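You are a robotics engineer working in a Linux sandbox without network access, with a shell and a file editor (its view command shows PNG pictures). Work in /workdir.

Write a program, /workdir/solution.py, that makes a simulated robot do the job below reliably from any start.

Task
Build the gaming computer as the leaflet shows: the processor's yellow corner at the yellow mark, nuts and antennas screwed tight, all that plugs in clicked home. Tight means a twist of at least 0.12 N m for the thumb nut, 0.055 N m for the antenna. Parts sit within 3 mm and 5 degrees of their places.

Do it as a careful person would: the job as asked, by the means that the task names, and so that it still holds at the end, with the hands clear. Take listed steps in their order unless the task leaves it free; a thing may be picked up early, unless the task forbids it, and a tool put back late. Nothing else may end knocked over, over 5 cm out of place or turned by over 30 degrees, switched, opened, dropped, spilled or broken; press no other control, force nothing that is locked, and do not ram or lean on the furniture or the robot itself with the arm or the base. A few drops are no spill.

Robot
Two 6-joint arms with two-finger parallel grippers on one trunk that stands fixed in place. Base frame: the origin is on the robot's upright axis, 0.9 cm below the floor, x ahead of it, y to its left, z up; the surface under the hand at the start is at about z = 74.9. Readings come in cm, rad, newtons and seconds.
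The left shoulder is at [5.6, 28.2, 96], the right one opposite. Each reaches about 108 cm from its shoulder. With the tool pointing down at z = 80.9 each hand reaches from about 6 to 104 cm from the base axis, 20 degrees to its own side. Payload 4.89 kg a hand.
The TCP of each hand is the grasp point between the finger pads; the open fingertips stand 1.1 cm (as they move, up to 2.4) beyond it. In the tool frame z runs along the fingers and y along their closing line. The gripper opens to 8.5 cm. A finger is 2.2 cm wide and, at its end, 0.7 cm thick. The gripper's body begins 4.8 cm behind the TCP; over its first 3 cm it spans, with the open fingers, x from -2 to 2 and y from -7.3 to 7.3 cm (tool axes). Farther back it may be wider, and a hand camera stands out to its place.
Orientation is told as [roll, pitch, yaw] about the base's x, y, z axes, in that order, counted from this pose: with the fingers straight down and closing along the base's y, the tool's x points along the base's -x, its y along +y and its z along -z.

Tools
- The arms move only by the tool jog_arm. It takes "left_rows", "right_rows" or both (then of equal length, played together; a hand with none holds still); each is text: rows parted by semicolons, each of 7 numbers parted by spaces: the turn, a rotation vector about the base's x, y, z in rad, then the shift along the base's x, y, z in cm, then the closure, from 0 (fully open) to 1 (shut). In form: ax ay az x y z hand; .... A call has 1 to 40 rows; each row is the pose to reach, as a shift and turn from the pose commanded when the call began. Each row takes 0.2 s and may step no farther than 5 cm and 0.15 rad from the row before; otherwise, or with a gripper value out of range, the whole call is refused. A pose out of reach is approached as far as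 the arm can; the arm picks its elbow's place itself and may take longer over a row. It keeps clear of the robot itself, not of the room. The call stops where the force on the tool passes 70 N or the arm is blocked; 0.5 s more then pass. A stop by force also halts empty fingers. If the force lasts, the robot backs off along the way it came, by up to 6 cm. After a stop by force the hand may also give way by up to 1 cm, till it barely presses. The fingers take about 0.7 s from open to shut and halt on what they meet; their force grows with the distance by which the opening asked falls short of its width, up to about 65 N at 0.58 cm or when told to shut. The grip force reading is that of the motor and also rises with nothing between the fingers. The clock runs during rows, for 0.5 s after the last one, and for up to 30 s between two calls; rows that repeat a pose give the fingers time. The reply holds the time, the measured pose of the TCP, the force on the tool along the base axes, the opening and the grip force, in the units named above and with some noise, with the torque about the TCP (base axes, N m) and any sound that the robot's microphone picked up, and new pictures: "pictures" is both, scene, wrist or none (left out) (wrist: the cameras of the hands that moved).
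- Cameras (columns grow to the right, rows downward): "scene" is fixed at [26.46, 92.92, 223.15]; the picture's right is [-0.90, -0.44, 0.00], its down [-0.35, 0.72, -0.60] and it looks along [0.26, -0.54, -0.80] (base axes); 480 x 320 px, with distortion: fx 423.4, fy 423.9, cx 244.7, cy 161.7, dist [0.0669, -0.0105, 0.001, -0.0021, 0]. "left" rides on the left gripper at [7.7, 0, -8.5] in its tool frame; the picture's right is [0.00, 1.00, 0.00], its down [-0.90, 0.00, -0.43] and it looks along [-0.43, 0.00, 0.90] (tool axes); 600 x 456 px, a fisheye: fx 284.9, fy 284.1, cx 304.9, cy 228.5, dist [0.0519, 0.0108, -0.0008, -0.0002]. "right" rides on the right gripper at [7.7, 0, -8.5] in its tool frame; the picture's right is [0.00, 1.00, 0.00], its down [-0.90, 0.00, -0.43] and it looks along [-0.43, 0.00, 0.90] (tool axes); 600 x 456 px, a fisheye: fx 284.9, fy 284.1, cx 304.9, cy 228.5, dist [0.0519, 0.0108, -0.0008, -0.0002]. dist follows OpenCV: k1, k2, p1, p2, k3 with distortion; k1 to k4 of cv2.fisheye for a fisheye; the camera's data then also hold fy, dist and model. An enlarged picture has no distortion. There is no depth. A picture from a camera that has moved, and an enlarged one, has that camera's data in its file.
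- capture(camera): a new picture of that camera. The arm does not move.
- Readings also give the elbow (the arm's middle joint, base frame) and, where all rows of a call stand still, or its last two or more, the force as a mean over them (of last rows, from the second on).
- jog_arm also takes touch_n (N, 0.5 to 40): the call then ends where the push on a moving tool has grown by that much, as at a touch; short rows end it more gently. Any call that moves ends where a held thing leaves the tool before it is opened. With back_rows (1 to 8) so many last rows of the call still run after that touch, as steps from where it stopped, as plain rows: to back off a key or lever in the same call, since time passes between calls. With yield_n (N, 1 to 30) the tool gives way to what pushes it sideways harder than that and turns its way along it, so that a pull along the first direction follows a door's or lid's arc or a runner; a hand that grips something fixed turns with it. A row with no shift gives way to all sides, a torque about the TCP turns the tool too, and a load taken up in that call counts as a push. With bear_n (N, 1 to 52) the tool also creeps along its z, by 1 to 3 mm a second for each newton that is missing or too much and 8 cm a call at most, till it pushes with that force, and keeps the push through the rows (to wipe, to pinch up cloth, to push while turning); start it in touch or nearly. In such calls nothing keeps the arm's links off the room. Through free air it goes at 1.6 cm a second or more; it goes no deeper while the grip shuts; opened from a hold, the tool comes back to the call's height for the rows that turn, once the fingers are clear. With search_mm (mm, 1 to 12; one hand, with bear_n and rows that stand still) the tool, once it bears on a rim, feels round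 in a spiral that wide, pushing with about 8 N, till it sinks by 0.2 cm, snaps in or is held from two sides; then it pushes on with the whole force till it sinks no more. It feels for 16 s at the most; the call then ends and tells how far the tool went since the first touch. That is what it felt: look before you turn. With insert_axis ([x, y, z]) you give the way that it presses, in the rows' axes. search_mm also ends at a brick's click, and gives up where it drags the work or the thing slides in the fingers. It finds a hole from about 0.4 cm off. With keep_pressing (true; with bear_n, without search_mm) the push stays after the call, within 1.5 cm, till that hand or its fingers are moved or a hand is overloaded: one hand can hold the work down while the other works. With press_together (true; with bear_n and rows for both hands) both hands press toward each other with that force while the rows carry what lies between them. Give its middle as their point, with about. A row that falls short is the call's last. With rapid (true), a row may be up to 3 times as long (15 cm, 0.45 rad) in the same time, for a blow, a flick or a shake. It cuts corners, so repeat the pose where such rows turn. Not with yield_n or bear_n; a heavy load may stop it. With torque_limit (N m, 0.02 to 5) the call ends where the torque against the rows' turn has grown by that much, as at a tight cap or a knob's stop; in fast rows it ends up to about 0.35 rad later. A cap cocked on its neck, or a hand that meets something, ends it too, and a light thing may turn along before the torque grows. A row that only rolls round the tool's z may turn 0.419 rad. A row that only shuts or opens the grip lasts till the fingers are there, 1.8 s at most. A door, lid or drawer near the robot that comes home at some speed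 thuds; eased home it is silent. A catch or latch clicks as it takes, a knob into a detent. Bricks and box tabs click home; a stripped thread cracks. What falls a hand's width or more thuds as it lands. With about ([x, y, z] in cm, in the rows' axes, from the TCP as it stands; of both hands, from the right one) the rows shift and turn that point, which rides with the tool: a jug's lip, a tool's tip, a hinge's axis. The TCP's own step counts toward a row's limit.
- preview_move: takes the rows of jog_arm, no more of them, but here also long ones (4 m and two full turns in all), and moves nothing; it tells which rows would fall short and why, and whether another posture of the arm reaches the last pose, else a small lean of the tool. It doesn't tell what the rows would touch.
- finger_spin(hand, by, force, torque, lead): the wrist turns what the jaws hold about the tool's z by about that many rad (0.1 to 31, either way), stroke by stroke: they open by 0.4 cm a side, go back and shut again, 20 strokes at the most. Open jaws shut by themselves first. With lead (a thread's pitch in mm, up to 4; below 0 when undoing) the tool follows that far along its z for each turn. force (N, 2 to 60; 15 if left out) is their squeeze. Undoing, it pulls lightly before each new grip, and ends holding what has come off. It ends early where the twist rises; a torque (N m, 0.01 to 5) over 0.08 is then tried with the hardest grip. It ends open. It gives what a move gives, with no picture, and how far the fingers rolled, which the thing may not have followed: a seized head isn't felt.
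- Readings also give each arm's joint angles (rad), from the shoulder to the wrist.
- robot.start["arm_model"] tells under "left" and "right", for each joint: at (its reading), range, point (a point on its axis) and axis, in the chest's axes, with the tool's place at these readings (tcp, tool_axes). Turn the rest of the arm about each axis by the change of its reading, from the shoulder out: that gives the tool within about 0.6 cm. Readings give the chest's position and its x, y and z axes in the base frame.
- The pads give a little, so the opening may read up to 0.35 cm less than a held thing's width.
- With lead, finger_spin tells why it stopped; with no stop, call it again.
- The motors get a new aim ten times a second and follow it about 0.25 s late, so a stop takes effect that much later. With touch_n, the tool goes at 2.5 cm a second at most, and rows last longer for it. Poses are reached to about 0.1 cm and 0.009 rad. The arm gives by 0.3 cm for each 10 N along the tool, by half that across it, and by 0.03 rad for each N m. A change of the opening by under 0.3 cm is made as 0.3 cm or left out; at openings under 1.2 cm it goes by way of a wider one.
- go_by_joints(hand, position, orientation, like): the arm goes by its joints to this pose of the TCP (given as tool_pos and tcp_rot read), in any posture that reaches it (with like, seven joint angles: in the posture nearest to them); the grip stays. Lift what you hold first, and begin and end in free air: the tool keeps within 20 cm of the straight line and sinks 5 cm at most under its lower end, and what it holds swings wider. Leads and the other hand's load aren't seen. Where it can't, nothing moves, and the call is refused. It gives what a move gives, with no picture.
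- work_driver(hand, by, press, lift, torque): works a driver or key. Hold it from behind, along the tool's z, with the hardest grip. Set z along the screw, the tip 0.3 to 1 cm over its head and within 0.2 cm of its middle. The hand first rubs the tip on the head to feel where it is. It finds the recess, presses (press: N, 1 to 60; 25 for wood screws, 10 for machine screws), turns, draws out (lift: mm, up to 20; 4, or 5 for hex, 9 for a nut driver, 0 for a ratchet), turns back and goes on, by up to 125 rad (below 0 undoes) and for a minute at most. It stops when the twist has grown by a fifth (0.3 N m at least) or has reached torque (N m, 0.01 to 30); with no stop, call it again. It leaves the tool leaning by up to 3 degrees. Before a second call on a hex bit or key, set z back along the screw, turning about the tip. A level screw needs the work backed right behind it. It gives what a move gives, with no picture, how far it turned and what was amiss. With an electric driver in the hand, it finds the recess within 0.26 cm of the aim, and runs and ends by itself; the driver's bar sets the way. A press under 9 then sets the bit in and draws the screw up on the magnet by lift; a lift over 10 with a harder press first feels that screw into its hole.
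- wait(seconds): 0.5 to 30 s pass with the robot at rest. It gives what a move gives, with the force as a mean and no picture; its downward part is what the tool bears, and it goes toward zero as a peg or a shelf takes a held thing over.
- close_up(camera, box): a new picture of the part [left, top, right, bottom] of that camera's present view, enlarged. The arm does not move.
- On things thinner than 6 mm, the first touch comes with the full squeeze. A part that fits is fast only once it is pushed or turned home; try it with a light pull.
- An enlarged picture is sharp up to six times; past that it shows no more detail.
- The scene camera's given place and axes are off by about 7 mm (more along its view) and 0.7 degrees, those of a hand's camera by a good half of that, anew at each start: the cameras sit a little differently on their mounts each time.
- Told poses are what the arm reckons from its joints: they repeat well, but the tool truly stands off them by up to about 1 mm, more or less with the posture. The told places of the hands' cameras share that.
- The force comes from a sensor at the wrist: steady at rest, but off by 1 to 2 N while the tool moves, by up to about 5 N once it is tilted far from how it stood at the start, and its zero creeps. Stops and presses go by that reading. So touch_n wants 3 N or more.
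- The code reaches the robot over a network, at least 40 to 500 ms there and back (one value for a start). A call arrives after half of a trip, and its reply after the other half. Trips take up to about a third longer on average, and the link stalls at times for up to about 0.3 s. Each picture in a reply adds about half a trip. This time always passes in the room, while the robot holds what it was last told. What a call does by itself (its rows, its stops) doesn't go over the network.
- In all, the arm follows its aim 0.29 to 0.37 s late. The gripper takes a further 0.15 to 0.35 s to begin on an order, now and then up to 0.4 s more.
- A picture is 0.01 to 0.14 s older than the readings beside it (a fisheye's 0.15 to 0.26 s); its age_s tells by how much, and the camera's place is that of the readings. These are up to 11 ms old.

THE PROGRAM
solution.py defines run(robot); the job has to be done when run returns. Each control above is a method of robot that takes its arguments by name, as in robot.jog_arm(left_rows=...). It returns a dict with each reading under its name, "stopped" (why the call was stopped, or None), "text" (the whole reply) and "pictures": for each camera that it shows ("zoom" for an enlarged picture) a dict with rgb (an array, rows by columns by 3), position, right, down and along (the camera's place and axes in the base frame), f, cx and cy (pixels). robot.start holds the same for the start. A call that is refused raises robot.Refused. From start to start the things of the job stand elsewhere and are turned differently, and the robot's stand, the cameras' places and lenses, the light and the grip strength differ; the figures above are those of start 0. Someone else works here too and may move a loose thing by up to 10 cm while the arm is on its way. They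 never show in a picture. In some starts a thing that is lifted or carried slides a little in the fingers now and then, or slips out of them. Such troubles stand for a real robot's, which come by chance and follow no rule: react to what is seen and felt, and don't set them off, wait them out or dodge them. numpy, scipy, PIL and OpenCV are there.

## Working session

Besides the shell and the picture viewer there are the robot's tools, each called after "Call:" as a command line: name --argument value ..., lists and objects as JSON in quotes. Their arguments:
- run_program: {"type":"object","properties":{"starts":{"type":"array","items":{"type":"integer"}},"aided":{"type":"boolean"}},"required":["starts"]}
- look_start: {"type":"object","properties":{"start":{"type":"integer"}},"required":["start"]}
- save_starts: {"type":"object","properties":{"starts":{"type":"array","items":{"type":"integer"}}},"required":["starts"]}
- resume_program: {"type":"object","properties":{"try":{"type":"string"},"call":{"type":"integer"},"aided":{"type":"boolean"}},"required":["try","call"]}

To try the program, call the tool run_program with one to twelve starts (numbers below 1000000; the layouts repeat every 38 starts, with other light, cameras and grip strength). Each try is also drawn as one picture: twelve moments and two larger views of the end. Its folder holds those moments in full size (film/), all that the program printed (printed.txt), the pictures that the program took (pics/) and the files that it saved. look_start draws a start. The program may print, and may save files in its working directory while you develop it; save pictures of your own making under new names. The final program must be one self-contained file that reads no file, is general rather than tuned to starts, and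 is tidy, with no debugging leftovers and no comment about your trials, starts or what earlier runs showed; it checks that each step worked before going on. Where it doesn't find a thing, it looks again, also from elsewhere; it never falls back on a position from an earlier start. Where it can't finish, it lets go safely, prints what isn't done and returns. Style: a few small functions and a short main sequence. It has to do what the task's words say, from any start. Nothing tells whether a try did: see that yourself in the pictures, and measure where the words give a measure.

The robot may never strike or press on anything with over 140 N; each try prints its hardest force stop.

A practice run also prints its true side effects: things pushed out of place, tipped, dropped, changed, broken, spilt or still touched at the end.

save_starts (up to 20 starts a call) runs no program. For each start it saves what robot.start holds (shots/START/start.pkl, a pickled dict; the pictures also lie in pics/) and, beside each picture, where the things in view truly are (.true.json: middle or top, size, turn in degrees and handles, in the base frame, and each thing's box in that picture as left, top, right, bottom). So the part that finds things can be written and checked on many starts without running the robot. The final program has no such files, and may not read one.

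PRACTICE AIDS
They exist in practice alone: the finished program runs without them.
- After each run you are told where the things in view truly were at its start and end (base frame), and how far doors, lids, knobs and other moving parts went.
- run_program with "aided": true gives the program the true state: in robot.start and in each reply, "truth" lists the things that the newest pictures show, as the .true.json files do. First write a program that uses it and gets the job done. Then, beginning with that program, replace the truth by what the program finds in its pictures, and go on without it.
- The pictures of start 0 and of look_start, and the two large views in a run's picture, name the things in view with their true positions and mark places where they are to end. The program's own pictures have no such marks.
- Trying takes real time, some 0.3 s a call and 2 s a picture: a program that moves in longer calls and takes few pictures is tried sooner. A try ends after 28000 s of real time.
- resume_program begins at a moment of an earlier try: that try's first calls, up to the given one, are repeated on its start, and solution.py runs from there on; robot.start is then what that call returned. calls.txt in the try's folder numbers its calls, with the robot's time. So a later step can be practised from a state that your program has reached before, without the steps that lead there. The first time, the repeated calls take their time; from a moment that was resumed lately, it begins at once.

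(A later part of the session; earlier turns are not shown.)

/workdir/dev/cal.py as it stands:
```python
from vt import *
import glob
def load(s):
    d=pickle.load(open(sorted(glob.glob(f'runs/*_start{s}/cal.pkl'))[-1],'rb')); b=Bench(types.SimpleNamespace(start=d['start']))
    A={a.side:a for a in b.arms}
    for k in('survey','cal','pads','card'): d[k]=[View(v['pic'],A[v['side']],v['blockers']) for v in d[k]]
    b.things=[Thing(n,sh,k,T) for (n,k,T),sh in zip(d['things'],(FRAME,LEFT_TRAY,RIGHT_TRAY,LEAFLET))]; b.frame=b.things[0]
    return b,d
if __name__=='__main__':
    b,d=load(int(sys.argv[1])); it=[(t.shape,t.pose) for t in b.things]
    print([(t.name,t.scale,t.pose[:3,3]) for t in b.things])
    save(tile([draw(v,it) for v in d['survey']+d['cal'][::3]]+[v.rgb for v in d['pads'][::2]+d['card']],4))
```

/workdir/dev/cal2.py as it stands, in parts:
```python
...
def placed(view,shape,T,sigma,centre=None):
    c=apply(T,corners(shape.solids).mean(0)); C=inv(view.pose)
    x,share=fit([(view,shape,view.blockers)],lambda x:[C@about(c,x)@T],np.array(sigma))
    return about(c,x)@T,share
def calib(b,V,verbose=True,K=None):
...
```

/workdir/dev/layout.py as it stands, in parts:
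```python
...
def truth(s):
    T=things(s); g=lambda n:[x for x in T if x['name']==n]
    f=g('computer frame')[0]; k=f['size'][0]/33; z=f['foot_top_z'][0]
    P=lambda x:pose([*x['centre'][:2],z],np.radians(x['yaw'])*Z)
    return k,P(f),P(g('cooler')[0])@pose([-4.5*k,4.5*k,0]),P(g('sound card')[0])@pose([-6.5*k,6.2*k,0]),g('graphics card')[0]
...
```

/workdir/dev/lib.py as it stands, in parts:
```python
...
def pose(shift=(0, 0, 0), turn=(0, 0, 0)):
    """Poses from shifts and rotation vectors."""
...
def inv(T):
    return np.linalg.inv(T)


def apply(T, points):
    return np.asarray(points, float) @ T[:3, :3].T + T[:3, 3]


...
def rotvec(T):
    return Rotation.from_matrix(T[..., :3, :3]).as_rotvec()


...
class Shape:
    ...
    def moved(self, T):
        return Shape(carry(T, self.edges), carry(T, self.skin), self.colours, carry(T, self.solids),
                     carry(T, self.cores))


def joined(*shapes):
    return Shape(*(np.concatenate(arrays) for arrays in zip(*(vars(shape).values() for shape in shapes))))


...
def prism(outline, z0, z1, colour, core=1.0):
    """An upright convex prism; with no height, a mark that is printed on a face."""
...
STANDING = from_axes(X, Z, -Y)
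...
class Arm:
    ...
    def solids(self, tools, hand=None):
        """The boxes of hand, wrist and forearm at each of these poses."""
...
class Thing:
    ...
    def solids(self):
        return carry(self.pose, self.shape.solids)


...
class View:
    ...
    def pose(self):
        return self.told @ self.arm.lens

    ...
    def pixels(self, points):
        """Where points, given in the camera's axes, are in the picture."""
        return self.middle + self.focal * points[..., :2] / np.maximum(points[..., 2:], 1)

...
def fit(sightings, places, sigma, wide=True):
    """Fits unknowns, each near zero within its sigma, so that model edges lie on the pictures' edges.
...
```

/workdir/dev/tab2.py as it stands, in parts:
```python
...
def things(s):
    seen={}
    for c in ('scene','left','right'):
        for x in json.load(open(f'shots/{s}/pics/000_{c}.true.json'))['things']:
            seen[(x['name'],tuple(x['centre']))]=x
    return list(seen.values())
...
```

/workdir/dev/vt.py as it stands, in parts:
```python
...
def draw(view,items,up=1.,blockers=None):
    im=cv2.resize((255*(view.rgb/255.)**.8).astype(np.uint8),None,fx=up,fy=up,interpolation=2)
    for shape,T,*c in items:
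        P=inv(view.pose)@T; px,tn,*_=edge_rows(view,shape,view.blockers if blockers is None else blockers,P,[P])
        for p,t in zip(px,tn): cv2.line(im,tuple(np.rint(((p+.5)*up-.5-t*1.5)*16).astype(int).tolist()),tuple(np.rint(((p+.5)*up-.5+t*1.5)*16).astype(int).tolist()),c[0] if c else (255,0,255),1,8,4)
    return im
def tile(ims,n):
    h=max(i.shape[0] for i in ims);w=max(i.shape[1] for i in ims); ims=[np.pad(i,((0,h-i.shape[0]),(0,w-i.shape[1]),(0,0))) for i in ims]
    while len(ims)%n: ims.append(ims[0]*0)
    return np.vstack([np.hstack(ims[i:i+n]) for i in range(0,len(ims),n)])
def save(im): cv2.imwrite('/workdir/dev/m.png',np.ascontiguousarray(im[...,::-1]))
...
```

Call:
run_program --starts '[1,4,7,10,12,13,14,17,19,22,23,24]'

```text
start 1: the program ran to its end; ended at 78 s after 29 calls; force stops 0; side effects: none; picture: runs/012_start1/film.png
truly, at the start (base frame, cm): computer frame middle [84.4, 2.6, 76.6], turned -77.0 degrees; processor middle [70.9, 39.2, 75.8], turned -81.0 degrees; cooler middle [76.8, 28.7, 76.5], turned -81.0 degrees; thumb nut middle [76.2, 42.0, 76.9], turned -81.0 degrees; cooler fan middle [88.4, 33.8, 75.5], turned -81.0 degrees; antenna middle [88.8, 43.9, 79.0], turned -81.0 degrees; thumb nut middle [76.9, 37.6, 76.9], turned -81.0 degrees; cooler fan middle [89.4, 27.2, 75.5], turned -81.0 degrees; antenna middle [89.4, 39.6, 79.0], turned -81.0 degrees; small heat sink middle [82.8, 40.8, 75.5], turned -81.0 degrees; memory stick middle [84.3, -21.0, 76.7], turned -82.0 degrees; memory stick middle [84.9, -24.9, 76.7], turned -82.0 degrees; power module middle [80.6, -37.0, 76.5], turned -82.0 degrees; sound card middle [84.3, -36.5, 77.2], turned -82.0 degrees; graphics card middle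 [101.8, -25.6, 76.7], turned -82.0 degrees; purple drive middle [88.1, -35.5, 79.6], turned -82.0 degrees
truly, at the end (base frame, cm): computer frame middle [84.4, 2.6, 76.6], turned -77.0 degrees; processor middle [70.9, 39.2, 75.8], turned -81.0 degrees; cooler middle [76.8, 28.7, 76.5], turned -81.0 degrees; cooler fan middle [88.4, 33.8, 75.5], turned -81.0 degrees; cooler fan middle [89.4, 27.2, 75.5], turned -81.0 degrees; antenna middle [89.4, 39.6, 79.0], turned -81.0 degrees; memory stick middle [84.3, -21.0, 76.7], turned -82.0 degrees; memory stick middle [84.9, -24.9, 76.7], turned -82.0 degrees; power module middle [80.6, -37.0, 76.5], turned -82.0 degrees; sound card middle [84.3, -36.5, 77.2], turned -82.0 degrees; graphics card middle [101.8, -25.6, 76.7], turned -82.0 degrees; purple drive middle [88.1, -35.5, 79.6], turned -82.0 degrees; teal drive middle [95.1, -34.6, 79.6], turned -82.0 degrees; orange drive middle [91.6, -35.0, 79.6], turned -82.0 degrees; flash key middle [80.6, -30.1, 77.3], turned -82.0 degrees; blue parts tray middle [89.4, -29.4, 75.5], turned -82.0 degrees
frame 1.76
left tray 1.83
right tray 1.59
leaflet 1.81

start 4: the program ran to its end; ended at 86 s after 29 calls; force stops 0; side effects: none; picture: runs/012_start4/film.png
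truly, at the start (base frame, cm): computer frame middle [80.8, 4.0, 75.6], turned 5.0 degrees; processor middle [69.7, 40.4, 74.8], turned -86.0 degrees; cooler middle [74.5, 29.8, 75.5], turned -86.0 degrees; thumb nut middle [75.1, 42.7, 75.9], turned -86.0 degrees; cooler fan middle [86.1, 33.7, 74.5], turned -86.0 degrees; antenna middle [87.4, 43.5, 77.9], turned -86.0 degrees; thumb nut middle [75.3, 38.4, 75.9], turned -86.0 degrees; cooler fan middle [86.6, 27.3, 74.5], turned -86.0 degrees; antenna middle [87.7, 39.3, 77.9], turned -86.0 degrees; small heat sink middle [81.4, 41.0, 74.5], turned -86.0 degrees; memory stick middle [86.1, -17.8, 75.7], turned -90.0 degrees; memory stick middle [86.2, -21.6, 75.7], turned -90.0 degrees; power module middle [80.5, -32.7, 75.5], turned -90.0 degrees; sound card middle [84.1, -32.7, 76.2], turned -90.0 degrees; graphics card middle [107.9, -30.7, 74.5], turned 80.0 degrees; purple drive middle [87.9, -32.2, 78.5], turned -90.0 degrees
truly, at the end (base frame, cm): computer frame middle [80.8, 4.0, 75.6], turned 5.0 degrees; processor middle [69.7, 40.4, 74.8], turned -86.0 degrees; cooler middle [74.5, 29.8, 75.5], turned -86.0 degrees; thumb nut middle [75.1, 42.7, 75.9], turned -86.0 degrees; cooler fan middle [86.1, 33.7, 74.5], turned -86.0 degrees; antenna middle [87.4, 43.5, 77.9], turned -86.0 degrees; thumb nut middle [75.3, 38.4, 75.9], turned -86.0 degrees; cooler fan middle [86.6, 27.3, 74.5], turned -86.0 degrees; antenna middle [87.7, 39.3, 77.9], turned -86.0 degrees; small heat sink middle [81.4, 41.0, 74.5], turned -86.0 degrees; memory stick middle [86.1, -17.8, 75.7], turned -90.0 degrees; memory stick middle [86.2, -21.6, 75.7], turned -90.0 degrees; power module middle [80.5, -32.7, 75.5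], turned -90.0 degrees; sound card middle [84.1, -32.7, 76.2], turned -90.0 degrees; graphics card middle [107.9, -30.7, 74.5], turned 80.0 degrees; purple drive middle [87.9, -32.2, 78.5], turned -90.0 degrees
frame 1.94
left tray 1.95
right tray 1.93
leaflet 1.84

start 7: the program ran to its end; ended at 77 s after 28 calls; force stops 0; side effects: none; picture: runs/012_start7/film.png
truly, at the start (base frame, cm): computer frame middle [74.7, 20.0, 75.5], turned 134.0 degrees; processor middle [62.0, 59.8, 74.6], turned -86.0 degrees; cooler middle [67.0, 48.6, 75.3], turned -86.0 degrees; thumb nut middle [67.7, 62.2, 75.8], turned -86.0 degrees; cooler fan middle [79.3, 52.7, 74.3], turned -86.0 degrees; antenna middle [80.7, 63.0, 77.9], turned -86.0 degrees; thumb nut middle [68.0, 57.7, 75.8], turned -86.0 degrees; cooler fan middle [79.7, 45.9, 74.3], turned -86.0 degrees; antenna middle [80.9, 58.5, 77.9], turned -86.0 degrees; small heat sink middle [74.3, 60.4, 74.3], turned -86.0 degrees; memory stick middle [77.2, -2.8, 75.6], turned -80.0 degrees; memory stick middle [77.8, -6.8, 75.6], turned -80.0 degrees; power module middle [74.0, -19.3, 75.3], turned -80.0 degrees; sound card middle [77.7, -18.7, 76.1], turned -80.0 degrees; graphics card middle [101.7, -12.1, 74.3], turned -83.0 degrees; purple drive middle [81.6, -17.5, 78.6], turned -80.0 degrees
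truly, at the end (base frame, cm): computer frame middle [74.7, 20.0, 75.5], turned 134.0 degrees; processor middle [62.0, 59.8, 74.6], turned -86.0 degrees; cooler middle [67.0, 48.6, 75.3], turned -86.0 degrees; thumb nut middle [67.7, 62.2, 75.8], turned -86.0 degrees; cooler fan middle [79.3, 52.7, 74.3], turned -86.0 degrees; antenna middle [80.7, 63.0, 77.9], turned -86.0 degrees; thumb nut middle [68.0, 57.7, 75.8], turned -86.0 degrees; cooler fan middle [79.7, 45.9, 74.3], turned -86.0 degrees; antenna middle [80.9, 58.5, 77.9], turned -86.0 degrees; small heat sink middle [74.3, 60.4, 74.3], turned -86.0 degrees; memory stick middle [77.2, -2.8, 75.6], turned -80.0 degrees; memory stick middle [77.8, -6.8, 75.6], turned -80.0 degrees; power module middle [74.0, -19.3, 75.3], turned -80.0 degrees; sound card middle [77.7, -18.7, 76.1], turned -80.0 degrees; graphics card middle [101.7, -12.1, 74.3], turned -83.0 degrees; purple drive middle [81.6, -17.5, 78.6], turned -80.0 degrees
frame 1.6
left tray 1.66
right tray 1.75
leaflet 1.83

start 10: the program ran to its end; ended at 77 s after 29 calls; force stops 0; side effects: none; picture: runs/012_start10/film.png
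truly, at the start (base frame, cm): computer frame middle [77.0, 5.5, 77.4], turned -74.0 degrees; processor middle [61.7, 43.4, 76.5], turned -79.0 degrees; cooler middle [68.2, 32.7, 77.2], turned -79.0 degrees; thumb nut middle [67.1, 46.6, 77.7], turned -79.0 degrees; cooler fan middle [80.2, 38.5, 76.2], turned -79.0 degrees; antenna middle [80.2, 49.1, 79.9], turned -79.0 degrees; thumb nut middle [68.0, 42.1, 77.7], turned -79.0 degrees; cooler fan middle [81.5, 31.6, 76.2], turned -79.0 degrees; antenna middle [81.1, 44.6, 79.9], turned -79.0 degrees; small heat sink middle [74.1, 45.6, 76.2], turned -79.0 degrees; memory stick middle [79.4, -17.8, 77.5], turned -78.0 degrees; memory stick middle [80.3, -21.8, 77.5], turned -78.0 degrees; power module middle [76.6, -34.8, 77.2], turned -78.0 degrees; sound card middle [80.4, -34.0, 78.0], turned -78.0 degrees; graphics card middle [105.9, -23.1, 76.2], turned 98.0 degrees; purple drive middle [84.4, -32.7, 80.5], turned -78.0 degrees
truly, at the end (base frame, cm): computer frame middle [77.0, 5.5, 77.4], turned -74.0 degrees; processor middle [61.7, 43.4, 76.5], turned -79.0 degrees; cooler middle [68.2, 32.7, 77.2], turned -79.0 degrees; thumb nut middle [67.1, 46.6, 77.7], turned -79.0 degrees; cooler fan middle [80.2, 38.5, 76.2], turned -79.0 degrees; antenna middle [80.2, 49.1, 79.9], turned -79.0 degrees; thumb nut middle [68.0, 42.1, 77.7], turned -79.0 degrees; cooler fan middle [81.5, 31.6, 76.2], turned -79.0 degrees; antenna middle [81.1, 44.6, 79.9], turned -79.0 degrees; small heat sink middle [74.1, 45.6, 76.2], turned -79.0 degrees; memory stick middle [79.4, -17.8, 77.5], turned -78.0 degrees; memory stick middle [80.3, -21.8, 77.5], turned -78.0 degrees; power module middle [76.6, -34.8, 77.2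], turned -78.0 degrees; sound card middle [80.4, -34.0, 78.0], turned -78.0 degrees; graphics card middle [105.9, -23.1, 76.2], turned 98.0 degrees; purple drive middle [84.4, -32.7, 80.5], turned -78.0 degrees
frame 2.01
left tray 1.77
right tray 1.61
leaflet 1.71

start 12: the program ran to its end; ended at 76 s after 29 calls; force stops 0; side effects: none; picture: runs/012_start12/film.png
truly, at the start (base frame, cm): computer frame middle [83.0, 5.9, 77.0], turned 23.0 degrees; processor middle [65.8, 45.4, 76.1], turned -85.0 degrees; cooler middle [71.4, 33.9, 76.8], turned -85.0 degrees; thumb nut middle [71.7, 48.1, 77.3], turned -85.0 degrees; cooler fan middle [84.1, 38.5, 75.8], turned -85.0 degrees; antenna middle [85.2, 49.4, 79.5], turned -85.0 degrees; thumb nut middle [72.1, 43.4, 77.3], turned -85.0 degrees; cooler fan middle [84.8, 31.4, 75.8], turned -85.0 degrees; antenna middle [85.7, 44.7, 79.5], turned -85.0 degrees; small heat sink middle [78.7, 46.4, 75.8], turned -85.0 degrees; memory stick middle [82.2, -14.8, 77.1], turned -80.0 degrees; memory stick middle [83.0, -18.9, 77.1], turned -80.0 degrees; power module middle [78.9, -32.1, 76.8], turned -80.0 degrees; sound card middle [82.9, -31.4, 77.7], turned -80.0 degrees; graphics card middle [106.6, -19.7, 76.6], turned 16.0 degrees; purple drive middle [86.9, -30.1, 80.2], turned -80.0 degrees
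truly, at the end (base frame, cm): computer frame middle [83.0, 5.9, 77.0], turned 23.0 degrees; processor middle [65.8, 45.4, 76.1], turned -85.0 degrees; cooler middle [71.4, 33.9, 76.8], turned -85.0 degrees; thumb nut middle [71.7, 48.1, 77.3], turned -85.0 degrees; cooler fan middle [84.1, 38.5, 75.8], turned -85.0 degrees; antenna middle [85.2, 49.4, 79.5], turned -85.0 degrees; thumb nut middle [72.1, 43.4, 77.3], turned -85.0 degrees; cooler fan middle [84.8, 31.4, 75.8], turned -85.0 degrees; antenna middle [85.7, 44.7, 79.5], turned -85.0 degrees; small heat sink middle [78.7, 46.4, 75.8], turned -85.0 degrees; memory stick middle [82.2, -14.8, 77.1], turned -80.0 degrees; memory stick middle [83.0, -18.9, 77.1], turned -80.0 degrees; power module middle [78.9, -32.1, 76.8], turned -80.0 degrees; sound card middle [82.9, -31.4, 77.7], turned -80.0 degrees; graphics card middle [106.6, -19.7, 76.6], turned 16.0 degrees; purple drive middle [86.9, -30.1, 80.2], turned -80.0 degrees
frame 1.75
left tray 2.0
right tray 1.63
leaflet 1.69

start 13: the program ran to its end; ended at 90 s after 30 calls; force stops 0; side effects: none; picture: runs/012_start13/film.png
truly, at the start (base frame, cm): computer frame middle [83.2, -11.9, 76.9], turned -82.0 degrees; processor middle [73.3, 30.7, 76.0], turned -97.0 degrees; cooler middle [76.1, 18.8, 76.7], turned -97.0 degrees; thumb nut middle [79.2, 32.0, 77.2], turned -97.0 degrees; cooler fan middle [88.8, 20.6, 75.7], turned -97.0 degrees; antenna middle [92.0, 30.4, 79.3], turned -97.0 degrees; thumb nut middle [78.7, 27.5, 77.2], turned -97.0 degrees; cooler fan middle [88.0, 13.9, 75.7], turned -97.0 degrees; antenna middle [91.5, 25.9, 79.3], turned -97.0 degrees; small heat sink middle [85.4, 29.0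, 75.7], turned -97.0 degrees; memory stick middle [74.6, -34.9, 77.0], turned -89.0 degrees; memory stick middle [74.6, -38.9, 77.0], turned -89.0 degrees; power module middle [68.8, -50.6, 76.7], turned -89.0 degrees; sound card middle [72.6, -50.5, 77.5], turned -89.0 degrees; graphics card middle [100.5, -45.3, 75.8], turned -98.0 degrees; purple drive middle [76.5, -50.0, 79.9], turned -89.0 degrees
truly, at the end (base frame, cm): computer frame middle [83.2, -11.9, 76.9], turned -82.0 degrees; processor middle [73.3, 30.7, 76.0], turned -97.0 degrees; cooler middle [76.1, 18.8, 76.7], turned -97.0 degrees; thumb nut middle [79.2, 32.0, 77.2], turned -97.0 degrees; cooler fan middle [88.8, 20.6, 75.7], turned -97.0 degrees; antenna middle [92.0, 30.4, 79.3], turned -97.0 degrees; thumb nut middle [78.7, 27.5, 77.2], turned -97.0 degrees; cooler fan middle [88.0, 13.9, 75.7], turned -97.0 degrees; antenna middle [91.5, 25.9, 79.3], turned -97.0 degrees; small heat sink middle [85.4, 29.0, 75.7], turned -97.0 degrees; memory stick middle [74.6, -34.9, 77.0], turned -89.0 degrees; memory stick middle [74.6, -38.9, 77.0], turned -89.0 degrees; power module middle [68.8, -50.6, 76.7], turned -89.0 degrees; sound card middle [72.6, -50.5, 77.5], turned -89.0 degrees; graphics card middle [100.5, -45.3, 75.8], turned -98.0 degrees; purple drive middle [76.5, -50.0, 79.9], turned -89.0 degrees
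frame 1.75
left tray 1.95
right tray 1.83
leaflet 1.64

start 14: the program ran to its end; ended at 83 s after 28 calls; force stops 0; side effects: none; picture: runs/012_start14/film.png
truly, at the start (base frame, cm): computer frame middle [78.6, 25.3, 75.6], turned 0.0 degrees; processor middle [63.1, 61.2, 74.8], turned -82.0 degrees; cooler middle [68.5, 51.2, 75.5], turned -82.0 degrees; thumb nut middle [68.2, 63.7, 75.9], turned -82.0 degrees; cooler fan middle [79.6, 55.7, 74.5], turned -82.0 degrees; antenna middle [80.1, 65.4, 77.9], turned -82.0 degrees; thumb nut middle [68.8, 59.6, 75.9], turned -82.0 degrees; cooler fan middle [80.4, 49.5, 74.5], turned -82.0 degrees; antenna middle [80.7, 61.2, 77.9], turned -82.0 degrees; small heat sink middle [74.4, 62.5, 74.5], turned -82.0 degrees; memory stick middle [81.3, -1.4, 75.7], turned -77.0 degrees; memory stick middle [82.1, -5.0, 75.7], turned -77.0 degrees; power module middle [79.1, -16.8, 75.5], turned -77.0 degrees; sound card middle [82.5, -16.1, 76.2], turned -77.0 degrees; graphics card middle [101.4, -0.4, 74.6], turned 106.0 degrees; purple drive middle [86.0, -14.8, 78.5], turned -77.0 degrees
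truly, at the end (base frame, cm): computer frame middle [78.6, 25.3, 75.6], turned 0.0 degrees; processor middle [63.1, 61.2, 74.8], turned -82.0 degrees; cooler middle [68.5, 51.2, 75.5], turned -82.0 degrees; thumb nut middle [68.2, 63.7, 75.9], turned -82.0 degrees; cooler fan middle [79.6, 55.7, 74.5], turned -82.0 degrees; antenna middle [80.1, 65.4, 77.9], turned -82.0 degrees; thumb nut middle [68.8, 59.6, 75.9], turned -82.0 degrees; cooler fan middle [80.4, 49.5, 74.5], turned -82.0 degrees; antenna middle [80.7, 61.2, 77.9], turned -82.0 degrees; small heat sink middle [74.4, 62.5, 74.5], turned -82.0 degrees; memory stick middle [81.3, -1.4, 75.7], turned -77.0 degrees; memory stick middle [82.1, -5.0, 75.7], turned -77.0 degrees; power module middle [79.1, -16.8, 75.5], turned -77.0 degrees; sound card middle [82.5, -16.1, 76.2], turned -77.0 degrees; graphics card middle [101.4, -0.4, 74.6], turned 106.0 degrees; purple drive middle [86.0, -14.8, 78.5], turned -77.0 degrees
frame 1.63
left tray 1.61
right tray 1.64
leaflet 1.63

start 17: the program ran to its end; ended at 79 s after 29 calls; force stops 0; side effects: none; picture: runs/012_start17/film.png
truly, at the start (base frame, cm): computer frame middle [81.6, 6.9, 75.4], turned -158.0 degrees; processor middle [64.3, 39.9, 74.6], turned -77.0 degrees; cooler middle [70.7, 30.3, 75.3], turned -77.0 degrees; thumb nut middle [69.2, 42.9, 75.7], turned -77.0 degrees; cooler fan middle [81.4, 35.9, 74.3], turned -77.0 degrees; antenna middle [81.1, 45.7, 77.7], turned -77.0 degrees; thumb nut middle [70.2, 38.8, 75.7], turned -77.0 degrees; cooler fan middle [82.9, 29.7, 74.3], turned -77.0 degrees; antenna middle [82.0, 41.5, 77.7], turned -77.0 degrees; small heat sink middle [75.6, 42.3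, 74.3], turned -77.0 degrees; memory stick middle [83.5, -21.2, 75.5], turned -73.0 degrees; memory stick middle [84.7, -24.8, 75.5], turned -73.0 degrees; power module middle [82.6, -37.0, 75.3], turned -73.0 degrees; sound card middle [86.0, -35.9, 76.0], turned -73.0 degrees; graphics card middle [108.5, -27.9, 74.4], turned 84.0 degrees; purple drive middle [89.4, -34.4, 78.3], turned -73.0 degrees
truly, at the end (base frame, cm): computer frame middle [81.6, 6.9, 75.4], turned -158.0 degrees; processor middle [64.3, 39.9, 74.6], turned -77.0 degrees; cooler middle [70.7, 30.3, 75.3], turned -77.0 degrees; thumb nut middle [69.2, 42.9, 75.7], turned -77.0 degrees; cooler fan middle [81.4, 35.9, 74.3], turned -77.0 degrees; thumb nut middle [70.2, 38.8, 75.7], turned -77.0 degrees; cooler fan middle [82.9, 29.7, 74.3], turned -77.0 degrees; antenna middle [82.0, 41.5, 77.7], turned -77.0 degrees; small heat sink middle [75.6, 42.3, 74.3], turned -77.0 degrees; memory stick middle [83.5, -21.2, 75.5], turned -73.0 degrees; memory stick middle [84.7, -24.8, 75.5], turned -73.0 degrees; power module middle [82.6, -37.0, 75.3], turned -73.0 degrees; sound card middle [86.0, -35.9, 76.0], turned -73.0 degrees; graphics card middle [108.5, -27.9, 74.4], turned 84.0 degrees; purple drive middle [89.4, -34.4, 78.3], turned -73.0 degrees; teal drive middle [95.8, -32.3, 78.3], turned -73.0 degrees
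frame 2.06
left tray 1.84
right tray 1.58
leaflet 1.79

start 19: the program ran to its end; ended at 77 s after 29 calls; force stops 0; side effects: none; picture: runs/012_start19/film.png
truly, at the start (base frame, cm): computer frame middle [82.1, 9.8, 76.4], turned 24.0 degrees; processor middle [68.9, 46.1, 75.6], turned -87.0 degrees; cooler middle [73.5, 35.7, 76.2], turned -87.0 degrees; thumb nut middle [74.2, 48.3, 76.7], turned -87.0 degrees; cooler fan middle [85.0, 39.4, 75.3], turned -87.0 degrees; antenna middle [86.3, 49.1, 78.7], turned -87.0 degrees; thumb nut middle [74.4, 44.1, 76.7], turned -87.0 degrees; cooler fan middle [85.4, 33.1, 75.3], turned -87.0 degrees; antenna middle [86.5, 44.9, 78.7], turned -87.0 degrees; small heat sink middle [80.4, 46.6, 75.3], turned -87.0 degrees; memory stick middle [81.8, -11.7, 76.5], turned -82.0 degrees; memory stick middle [82.4, -15.4, 76.5], turned -82.0 degrees; power module middle [78.4, -27.0, 76.2], turned -82.0 degrees; sound card middle [81.9, -26.5, 77.0], turned -82.0 degrees; graphics card middle [104.7, -20.0, 75.3], turned 87.0 degrees; purple drive middle [85.5, -25.5, 79.3], turned -82.0 degrees
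truly, at the end (base frame, cm): computer frame middle [82.1, 9.8, 76.4], turned 24.0 degrees; processor middle [68.9, 46.1, 75.6], turned -87.0 degrees; cooler middle [73.5, 35.7, 76.2], turned -87.0 degrees; thumb nut middle [74.2, 48.3, 76.7], turned -87.0 degrees; cooler fan middle [85.0, 39.4, 75.3], turned -87.0 degrees; antenna middle [86.3, 49.1, 78.7], turned -87.0 degrees; thumb nut middle [74.4, 44.1, 76.7], turned -87.0 degrees; cooler fan middle [85.4, 33.1, 75.3], turned -87.0 degrees; antenna middle [86.5, 44.9, 78.7], turned -87.0 degrees; small heat sink middle [80.4, 46.6, 75.3], turned -87.0 degrees; memory stick middle [81.8, -11.7, 76.5], turned -82.0 degrees; memory stick middle [82.4, -15.4, 76.5], turned -82.0 degrees; power module middle [78.4, -27.0, 76.2], turned -82.0 degrees; sound card middle [81.9, -26.5, 77.0], turned -82.0 degrees; graphics card middle [104.7, -20.0, 75.3], turned 87.0 degrees; purple drive middle [85.5, -25.5, 79.3], turned -82.0 degrees
frame 1.7
left tray 1.79
right tray 1.59
leaflet 1.46

start 22: the program ran to its end; ended at 77 s after 29 calls; force stops 0; side effects: none; picture: runs/012_start22/film.png
truly, at the start (base frame, cm): computer frame middle [76.6, 8.9, 77.0], turned -70.0 degrees; processor middle [63.3, 44.8, 76.1], turned -76.0 degrees; cooler middle [70.0, 35.0, 76.8], turned -76.0 degrees; thumb nut middle [68.3, 48.0, 77.2], turned -76.0 degrees; cooler fan middle [80.9, 41.0, 75.8], turned -76.0 degrees; antenna middle [80.4, 51.0, 79.3], turned -76.0 degrees; thumb nut middle [69.3, 43.8, 77.2], turned -76.0 degrees; cooler fan middle [82.5, 34.7, 75.8], turned -76.0 degrees; antenna middle [81.4, 46.8, 79.3], turned -76.0 degrees; small heat sink middle [74.8, 47.4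, 75.8], turned -76.0 degrees; memory stick middle [81.2, -15.7, 77.0], turned -64.0 degrees; memory stick middle [82.8, -19.2, 77.0], turned -64.0 degrees; power module middle [82.6, -31.8, 76.8], turned -64.0 degrees; sound card middle [85.8, -30.2, 77.6], turned -64.0 degrees; graphics card middle [104.8, -11.7, 75.9], turned -49.0 degrees; purple drive middle [89.1, -28.1, 79.9], turned -64.0 degrees
truly, at the end (base frame, cm): computer frame middle [76.6, 8.9, 77.0], turned -70.0 degrees; processor middle [63.3, 44.8, 76.1], turned -76.0 degrees; cooler middle [70.0, 35.0, 76.8], turned -76.0 degrees; thumb nut middle [68.3, 48.0, 77.2], turned -76.0 degrees; cooler fan middle [80.9, 41.0, 75.8], turned -76.0 degrees; thumb nut middle [69.3, 43.8, 77.2], turned -76.0 degrees; cooler fan middle [82.5, 34.7, 75.8], turned -76.0 degrees; small heat sink middle [74.8, 47.4, 75.8], turned -76.0 degrees; memory stick middle [81.2, -15.7, 77.0], turned -64.0 degrees; memory stick middle [82.8, -19.2, 77.0], turned -64.0 degrees; power module middle [82.6, -31.8, 76.8], turned -64.0 degrees; sound card middle [85.8, -30.2, 77.6], turned -64.0 degrees; graphics card middle [104.8, -11.7, 75.9], turned -49.0 degrees; purple drive middle [89.1, -28.1, 79.9], turned -64.0 degrees; teal drive middle [95.3, -25.1, 79.9], turned -64.0 degrees; orange drive middle [92.2, -26.6, 79.9], turned -64.0 degrees
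frame 1.8
left tray 1.91
right tray 1.72
leaflet 1.37

start 23: the program ran to its end; ended at 83 s after 29 calls; force stops 0; side effects: none; picture: runs/012_start23/film.png
truly, at the start (base frame, cm): computer frame middle [78.5, 2.5, 77.2], turned 90.0 degrees; processor middle [67.1, 41.9, 76.3], turned -87.0 degrees; cooler middle [71.7, 31.0, 77.0], turned -87.0 degrees; thumb nut middle [72.6, 44.1, 77.5], turned -87.0 degrees; cooler fan middle [83.6, 34.7, 76.1], turned -87.0 degrees; antenna middle [85.1, 44.6, 79.5], turned -87.0 degrees; thumb nut middle [72.8, 39.8, 77.5], turned -87.0 degrees; cooler fan middle [83.9, 28.2, 76.1], turned -87.0 degrees; antenna middle [85.3, 40.3, 79.5], turned -87.0 degrees; small heat sink middle [79.0, 42.2, 76.1], turned -87.0 degrees; memory stick middle [82.2, -20.1, 77.3], turned -79.0 degrees; memory stick middle [82.9, -23.9, 77.3], turned -79.0 degrees; power module middle [79.4, -36.1, 77.0], turned -79.0 degrees; sound card middle [83.0, -35.4, 77.8], turned -79.0 degrees; graphics card middle [103.0, -17.9, 76.1], turned 113.0 degrees; purple drive middle [86.7, -34.1, 80.2], turned -79.0 degrees
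truly, at the end (base frame, cm): computer frame middle [78.5, 2.5, 77.2], turned 90.0 degrees; processor middle [67.1, 41.9, 76.3], turned -87.0 degrees; cooler middle [71.7, 31.0, 77.0], turned -87.0 degrees; thumb nut middle [72.6, 44.1, 77.5], turned -87.0 degrees; cooler fan middle [83.6, 34.7, 76.1], turned -87.0 degrees; thumb nut middle [72.8, 39.8, 77.5], turned -87.0 degrees; cooler fan middle [83.9, 28.2, 76.1], turned -87.0 degrees; small heat sink middle [79.0, 42.2, 76.1], turned -87.0 degrees; memory stick middle [82.2, -20.1, 77.3], turned -79.0 degrees; memory stick middle [82.9, -23.9, 77.3], turned -79.0 degrees; power module middle [79.4, -36.1, 77.0], turned -79.0 degrees; sound card middle [83.0, -35.4, 77.8], turned -79.0 degrees; graphics card middle [103.0, -17.9, 76.1], turned 113.0 degrees; purple drive middle [86.7, -34.1, 80.2], turned -79.0 degrees; teal drive middle [93.5, -32.8, 80.2], turned -79.0 degrees; orange drive middle [90.1, -33.5, 80.2], turned -79.0 degrees
frame 1.59
left tray 1.96
right tray 1.51
leaflet 1.44

start 24: the program ran to its end; ended at 85 s after 29 calls; force stops 0; side effects: none; picture: runs/012_start24/film.png
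truly, at the start (base frame, cm): computer frame middle [81.2, -8.6, 75.5], turned 76.0 degrees; processor middle [79.6, 32.2, 74.6], turned -105.0 degrees; cooler middle [80.8, 19.8, 75.4], turned -105.0 degrees; thumb nut middle [85.8, 32.6, 75.8], turned -105.0 degrees; cooler fan middle [93.9, 19.8, 74.3], turned -105.0 degrees; antenna middle [98.5, 29.2, 78.0], turned -105.0 degrees; thumb nut middle [84.6, 28.2, 75.8], turned -105.0 degrees; cooler fan middle [92.1, 13.2, 74.3], turned -105.0 degrees; antenna middle [97.3, 24.8, 78.0], turned -105.0 degrees; small heat sink middle [91.6, 28.8, 74.3], turned -105.0 degrees; memory stick middle [72.0, -29.1, 75.6], turned -102.0 degrees; memory stick middle [71.2, -33.1, 75.6], turned -102.0 degrees; power module middle [62.9, -43.4, 75.4], turned -102.0 degrees; sound card middle [66.6, -44.2, 76.2], turned -102.0 degrees; graphics card middle [88.5, -49.3, 75.0], turned -102.0 degrees; purple drive middle [70.7, -44.5, 78.6], turned -102.0 degrees
truly, at the end (base frame, cm): computer frame middle [81.2, -8.6, 75.5], turned 76.0 degrees; processor middle [79.6, 32.2, 74.6], turned -105.0 degrees; cooler middle [80.8, 19.8, 75.4], turned -105.0 degrees; thumb nut middle [85.8, 32.6, 75.8], turned -105.0 degrees; cooler fan middle [93.9, 19.8, 74.3], turned -105.0 degrees; antenna middle [98.5, 29.2, 78.0], turned -105.0 degrees; thumb nut middle [84.6, 28.2, 75.8], turned -105.0 degrees; cooler fan middle [92.1, 13.2, 74.3], turned -105.0 degrees; antenna middle [97.3, 24.8, 78.0], turned -105.0 degrees; small heat sink middle [91.6, 28.8, 74.3], turned -105.0 degrees; memory stick middle [72.0, -29.1, 75.6], turned -102.0 degrees; memory stick middle [71.2, -33.1, 75.6], turned -102.0 degrees; power module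 middle [62.9, -43.4, 75.4], turned -102.0 degrees; sound card middle [66.6, -44.2, 76.2], turned -102.0 degrees; graphics card middle [88.5, -49.3, 75.0], turned -102.0 degrees; purple drive middle [70.7, -44.5, 78.6], turned -102.0 degrees
frame 1.68
left tray 1.79
right tray 1.85
leaflet 1.52
```

```bash
cd /workdir && cat > dev/t.py <<'E'
from cal import *
ims=[]
for s in (1,4,7,10,12,13,14,17,19,22,23,24):
    b,d=load(s); ims+=[draw(d['survey'][1],[(t.shape,t.pose) for t in b.things[3:]]),d['card'][1].rgb]; cv2.putText(ims[-2],str(s),(5,30),0,1,(255,0,0),2)
save(cv2.resize(tile(ims,6),None,fx=.55,fy=.55,interpolation=3))
E
python dev/t.py
```

```text
(no output)
```

View /workdir/dev/m.png

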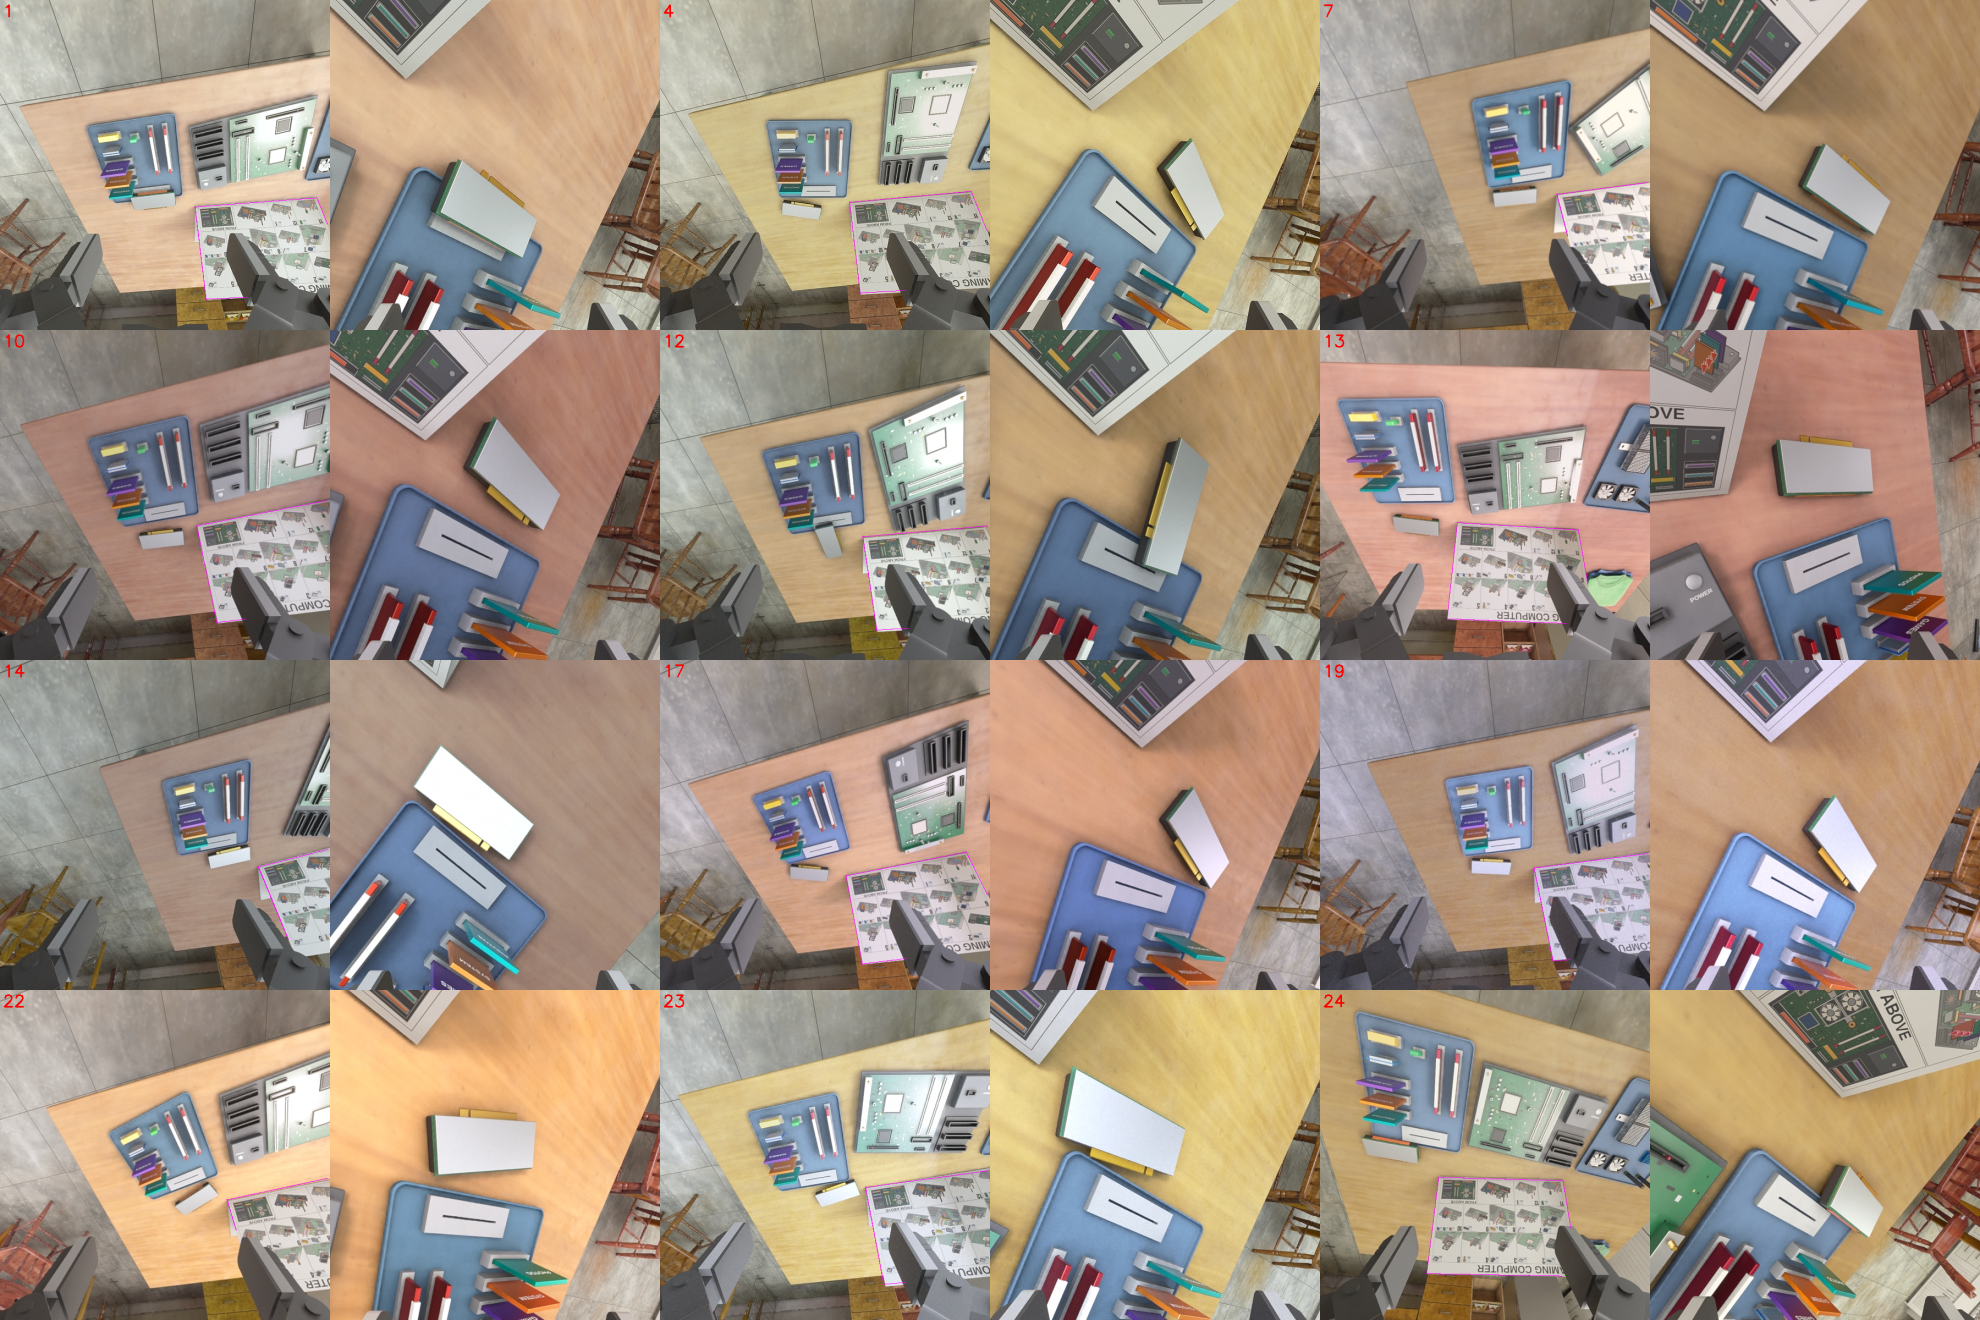

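```bash
cd /workdir && cat > dev/pads2.py <<'E'
from cal2 import *
def padshape(y0,t1,t2,L,hw,r,zt=1.07):
    a=np.linspace(0,np.pi/2,5); out=np.vstack([[(-hw,zt-L),(hw,zt-L)],np.c_[hw-r+r*np.cos(a),zt-r+r*np.sin(a)],np.c_[r-hw-r*np.sin(a),zt-r+r*np.cos(a)]])
    one=joined(prism(out,y0,y0+t1,None,.9),prism(out,y0+t1,y0+t2,None,.9)).moved(STANDING)
    return joined(one,one.moved(pose(turn=np.pi*Z)))
if __name__=='__main__':
  V=[]
  for s in (0,6,1,4,7,10,12,13,14,17,19,22,23,24):
    b,d=load(s); calib(b,d['cal'],False); k=b.frame.scale; calib(b,d['cal'],False,K=truth(s)[0]); print(s,'%.4f'%(k-truth(s)[0]),(b.frame.pose-truth(s)[1])[:3,3]); V+=d['pads']
  p=np.array([4.26,.15,.75,3.75,1.1,.3]); S=padshape(*p)
  for v in V: v.blockers=v.blockers[:0]
  T=[placed(v,S,v.tool,[.1,.1,.1,.004,.004,.004])[0] for v in V]
  def f(p):
    S=padshape(*p); R=[fit([(v,S,v.blockers)],lambda x:[inv(v.pose)@t@pose(x[:3],x[3:])],np.array([.1,.1,.1,.004,.004,.004]),False) for v,t in zip(V,T)]
    return np.mean([r[1] for r in R]),[t@pose(r[0][:3],r[0][3:]) for r,t in zip(R,T)]
  best,T=f(p)
  for st in (.04,.02,.02,.01):
    for i in range(1,6):
      for sg in(1,-1):
        while 1:
          q=p.copy(); q[i]+=sg*st; s,t=f(q)
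          if s>best+2e-4: best,T,p=s,t,q
          else: break
    print(p,best)
  E=np.array([np.r_[(inv(v.tool)@t)[:3,3],100*rotvec(inv(v.tool)@t)] for v,t in zip(V,T)]); print(np.median(E,0),E.std(0))
E
time python dev/pads2.py
```

```text
0 -0.0076 [ 0.02 -0.01 -0.11]
6 -0.0101 [-0.06  0.02 -0.07]
1 -0.0036 [ 0.12  0.02 -0.14]
4 -0.0033 [ 0.04  0.02 -0.12]
7 -0.0033 [ 0.    0.01 -0.18]
10 -0.0026 [ 0.05 -0.05 -0.2 ]
12 -0.0055 [ 0.04 -0.06 -0.24]
13 -0.0060 [ 0.02  0.07 -0.18]
14 0.0055 [ 0.07 -0.02 -0.1 ]
17 -0.0023 [ 0.02  0.01 -0.25]
19 -0.0044 [-0.04  0.05 -0.05]
22 0.0046 [ 0.02  0.05 -0.02]
23 -0.0006 [ 0.02 -0.04 -0.1 ]
24 0.0017 [ 0.04 -0.03 -0.  ]
[4.26 0.15 0.83 3.63 1.1  0.34] 0.7119556179053871
[4.26 0.15 0.87 3.67 1.1  0.4 ] 0.7334162039677563
[4.26 0.15 0.87 3.69 1.1  0.42] 0.7415862758618023
[4.26 0.15 0.87 3.7  1.1  0.43] 0.744442636561685
[ 0.03  0.01 -0.   -0.02 -0.19 -0.05] [0.05 0.03 0.06 0.16 0.2  0.23]
real	1m38.296s
user	2m59.861s
sys	0m1.775s
```

```bash
cd /workdir && cat > dev/t.py <<'E'
from pads2 import *
import collections
D=collections.defaultdict(list)
for s in range(26):
    k,F,*_=truth(s)
    for x in things(s):
        if not x['tilt']: D[x['name']].append(np.r_[x['size'],np.array(x['foot_top_z'])-F[2,3]]/k)
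for n,v in D.items(): print(n,len(v),np.mean(v,0))
ims=[]
for s in (1,10):
    b,d=load(s); calib(b,d['cal'],False); S=padshape(4.26,.15,.87,3.7,1.1,.43)
    for v in d['pads'][:1]:
        v.blockers=v.blockers[:0]; T,sh=placed(v,S,v.tool,[.1,.1,.1,.004,.004,.004]); im=draw(v,[(S,T)],3)
        c=v.pixels(apply(inv(v.pose)@v.tool,S.solids[1::2,0])).astype(int)*3
        ims+=[im[y-280:y+280,x-190:x+190] for x,y in c]
save(tile(ims,4))
E
sed -i 's/t\*1.5/t*2.5/g' dev/vt.py; python dev/t.py
```

```text
computer frame 26 [33.   21.    4.64  0.    4.63]
processor 26 [4.   4.   0.51 1.19 1.7 ]
cooler 26 [11.6  11.    3.49  0.39  3.89]
thumb nut 52 [1.91 1.91 4.4  0.39 4.79]
cooler fan 52 [5.   5.   1.5  0.39 1.89]
antenna 52 [1.37 1.37 8.7  0.39 9.1 ]
small heat sink 26 [3.4  3.4  1.5  0.39 1.89]
memory stick 52 [ 0.74 13.3   3.9   0.44  4.33]
power module 26 [5.31 1.39 3.4  0.44 3.84]
sound card 26 [5.41 1.1  5.   0.44 5.44]
purple drive 26 [ 7.    0.71 10.    0.39 10.39]
graphics card 3 [15.01  2.34  6.82  0.47  7.26]
```

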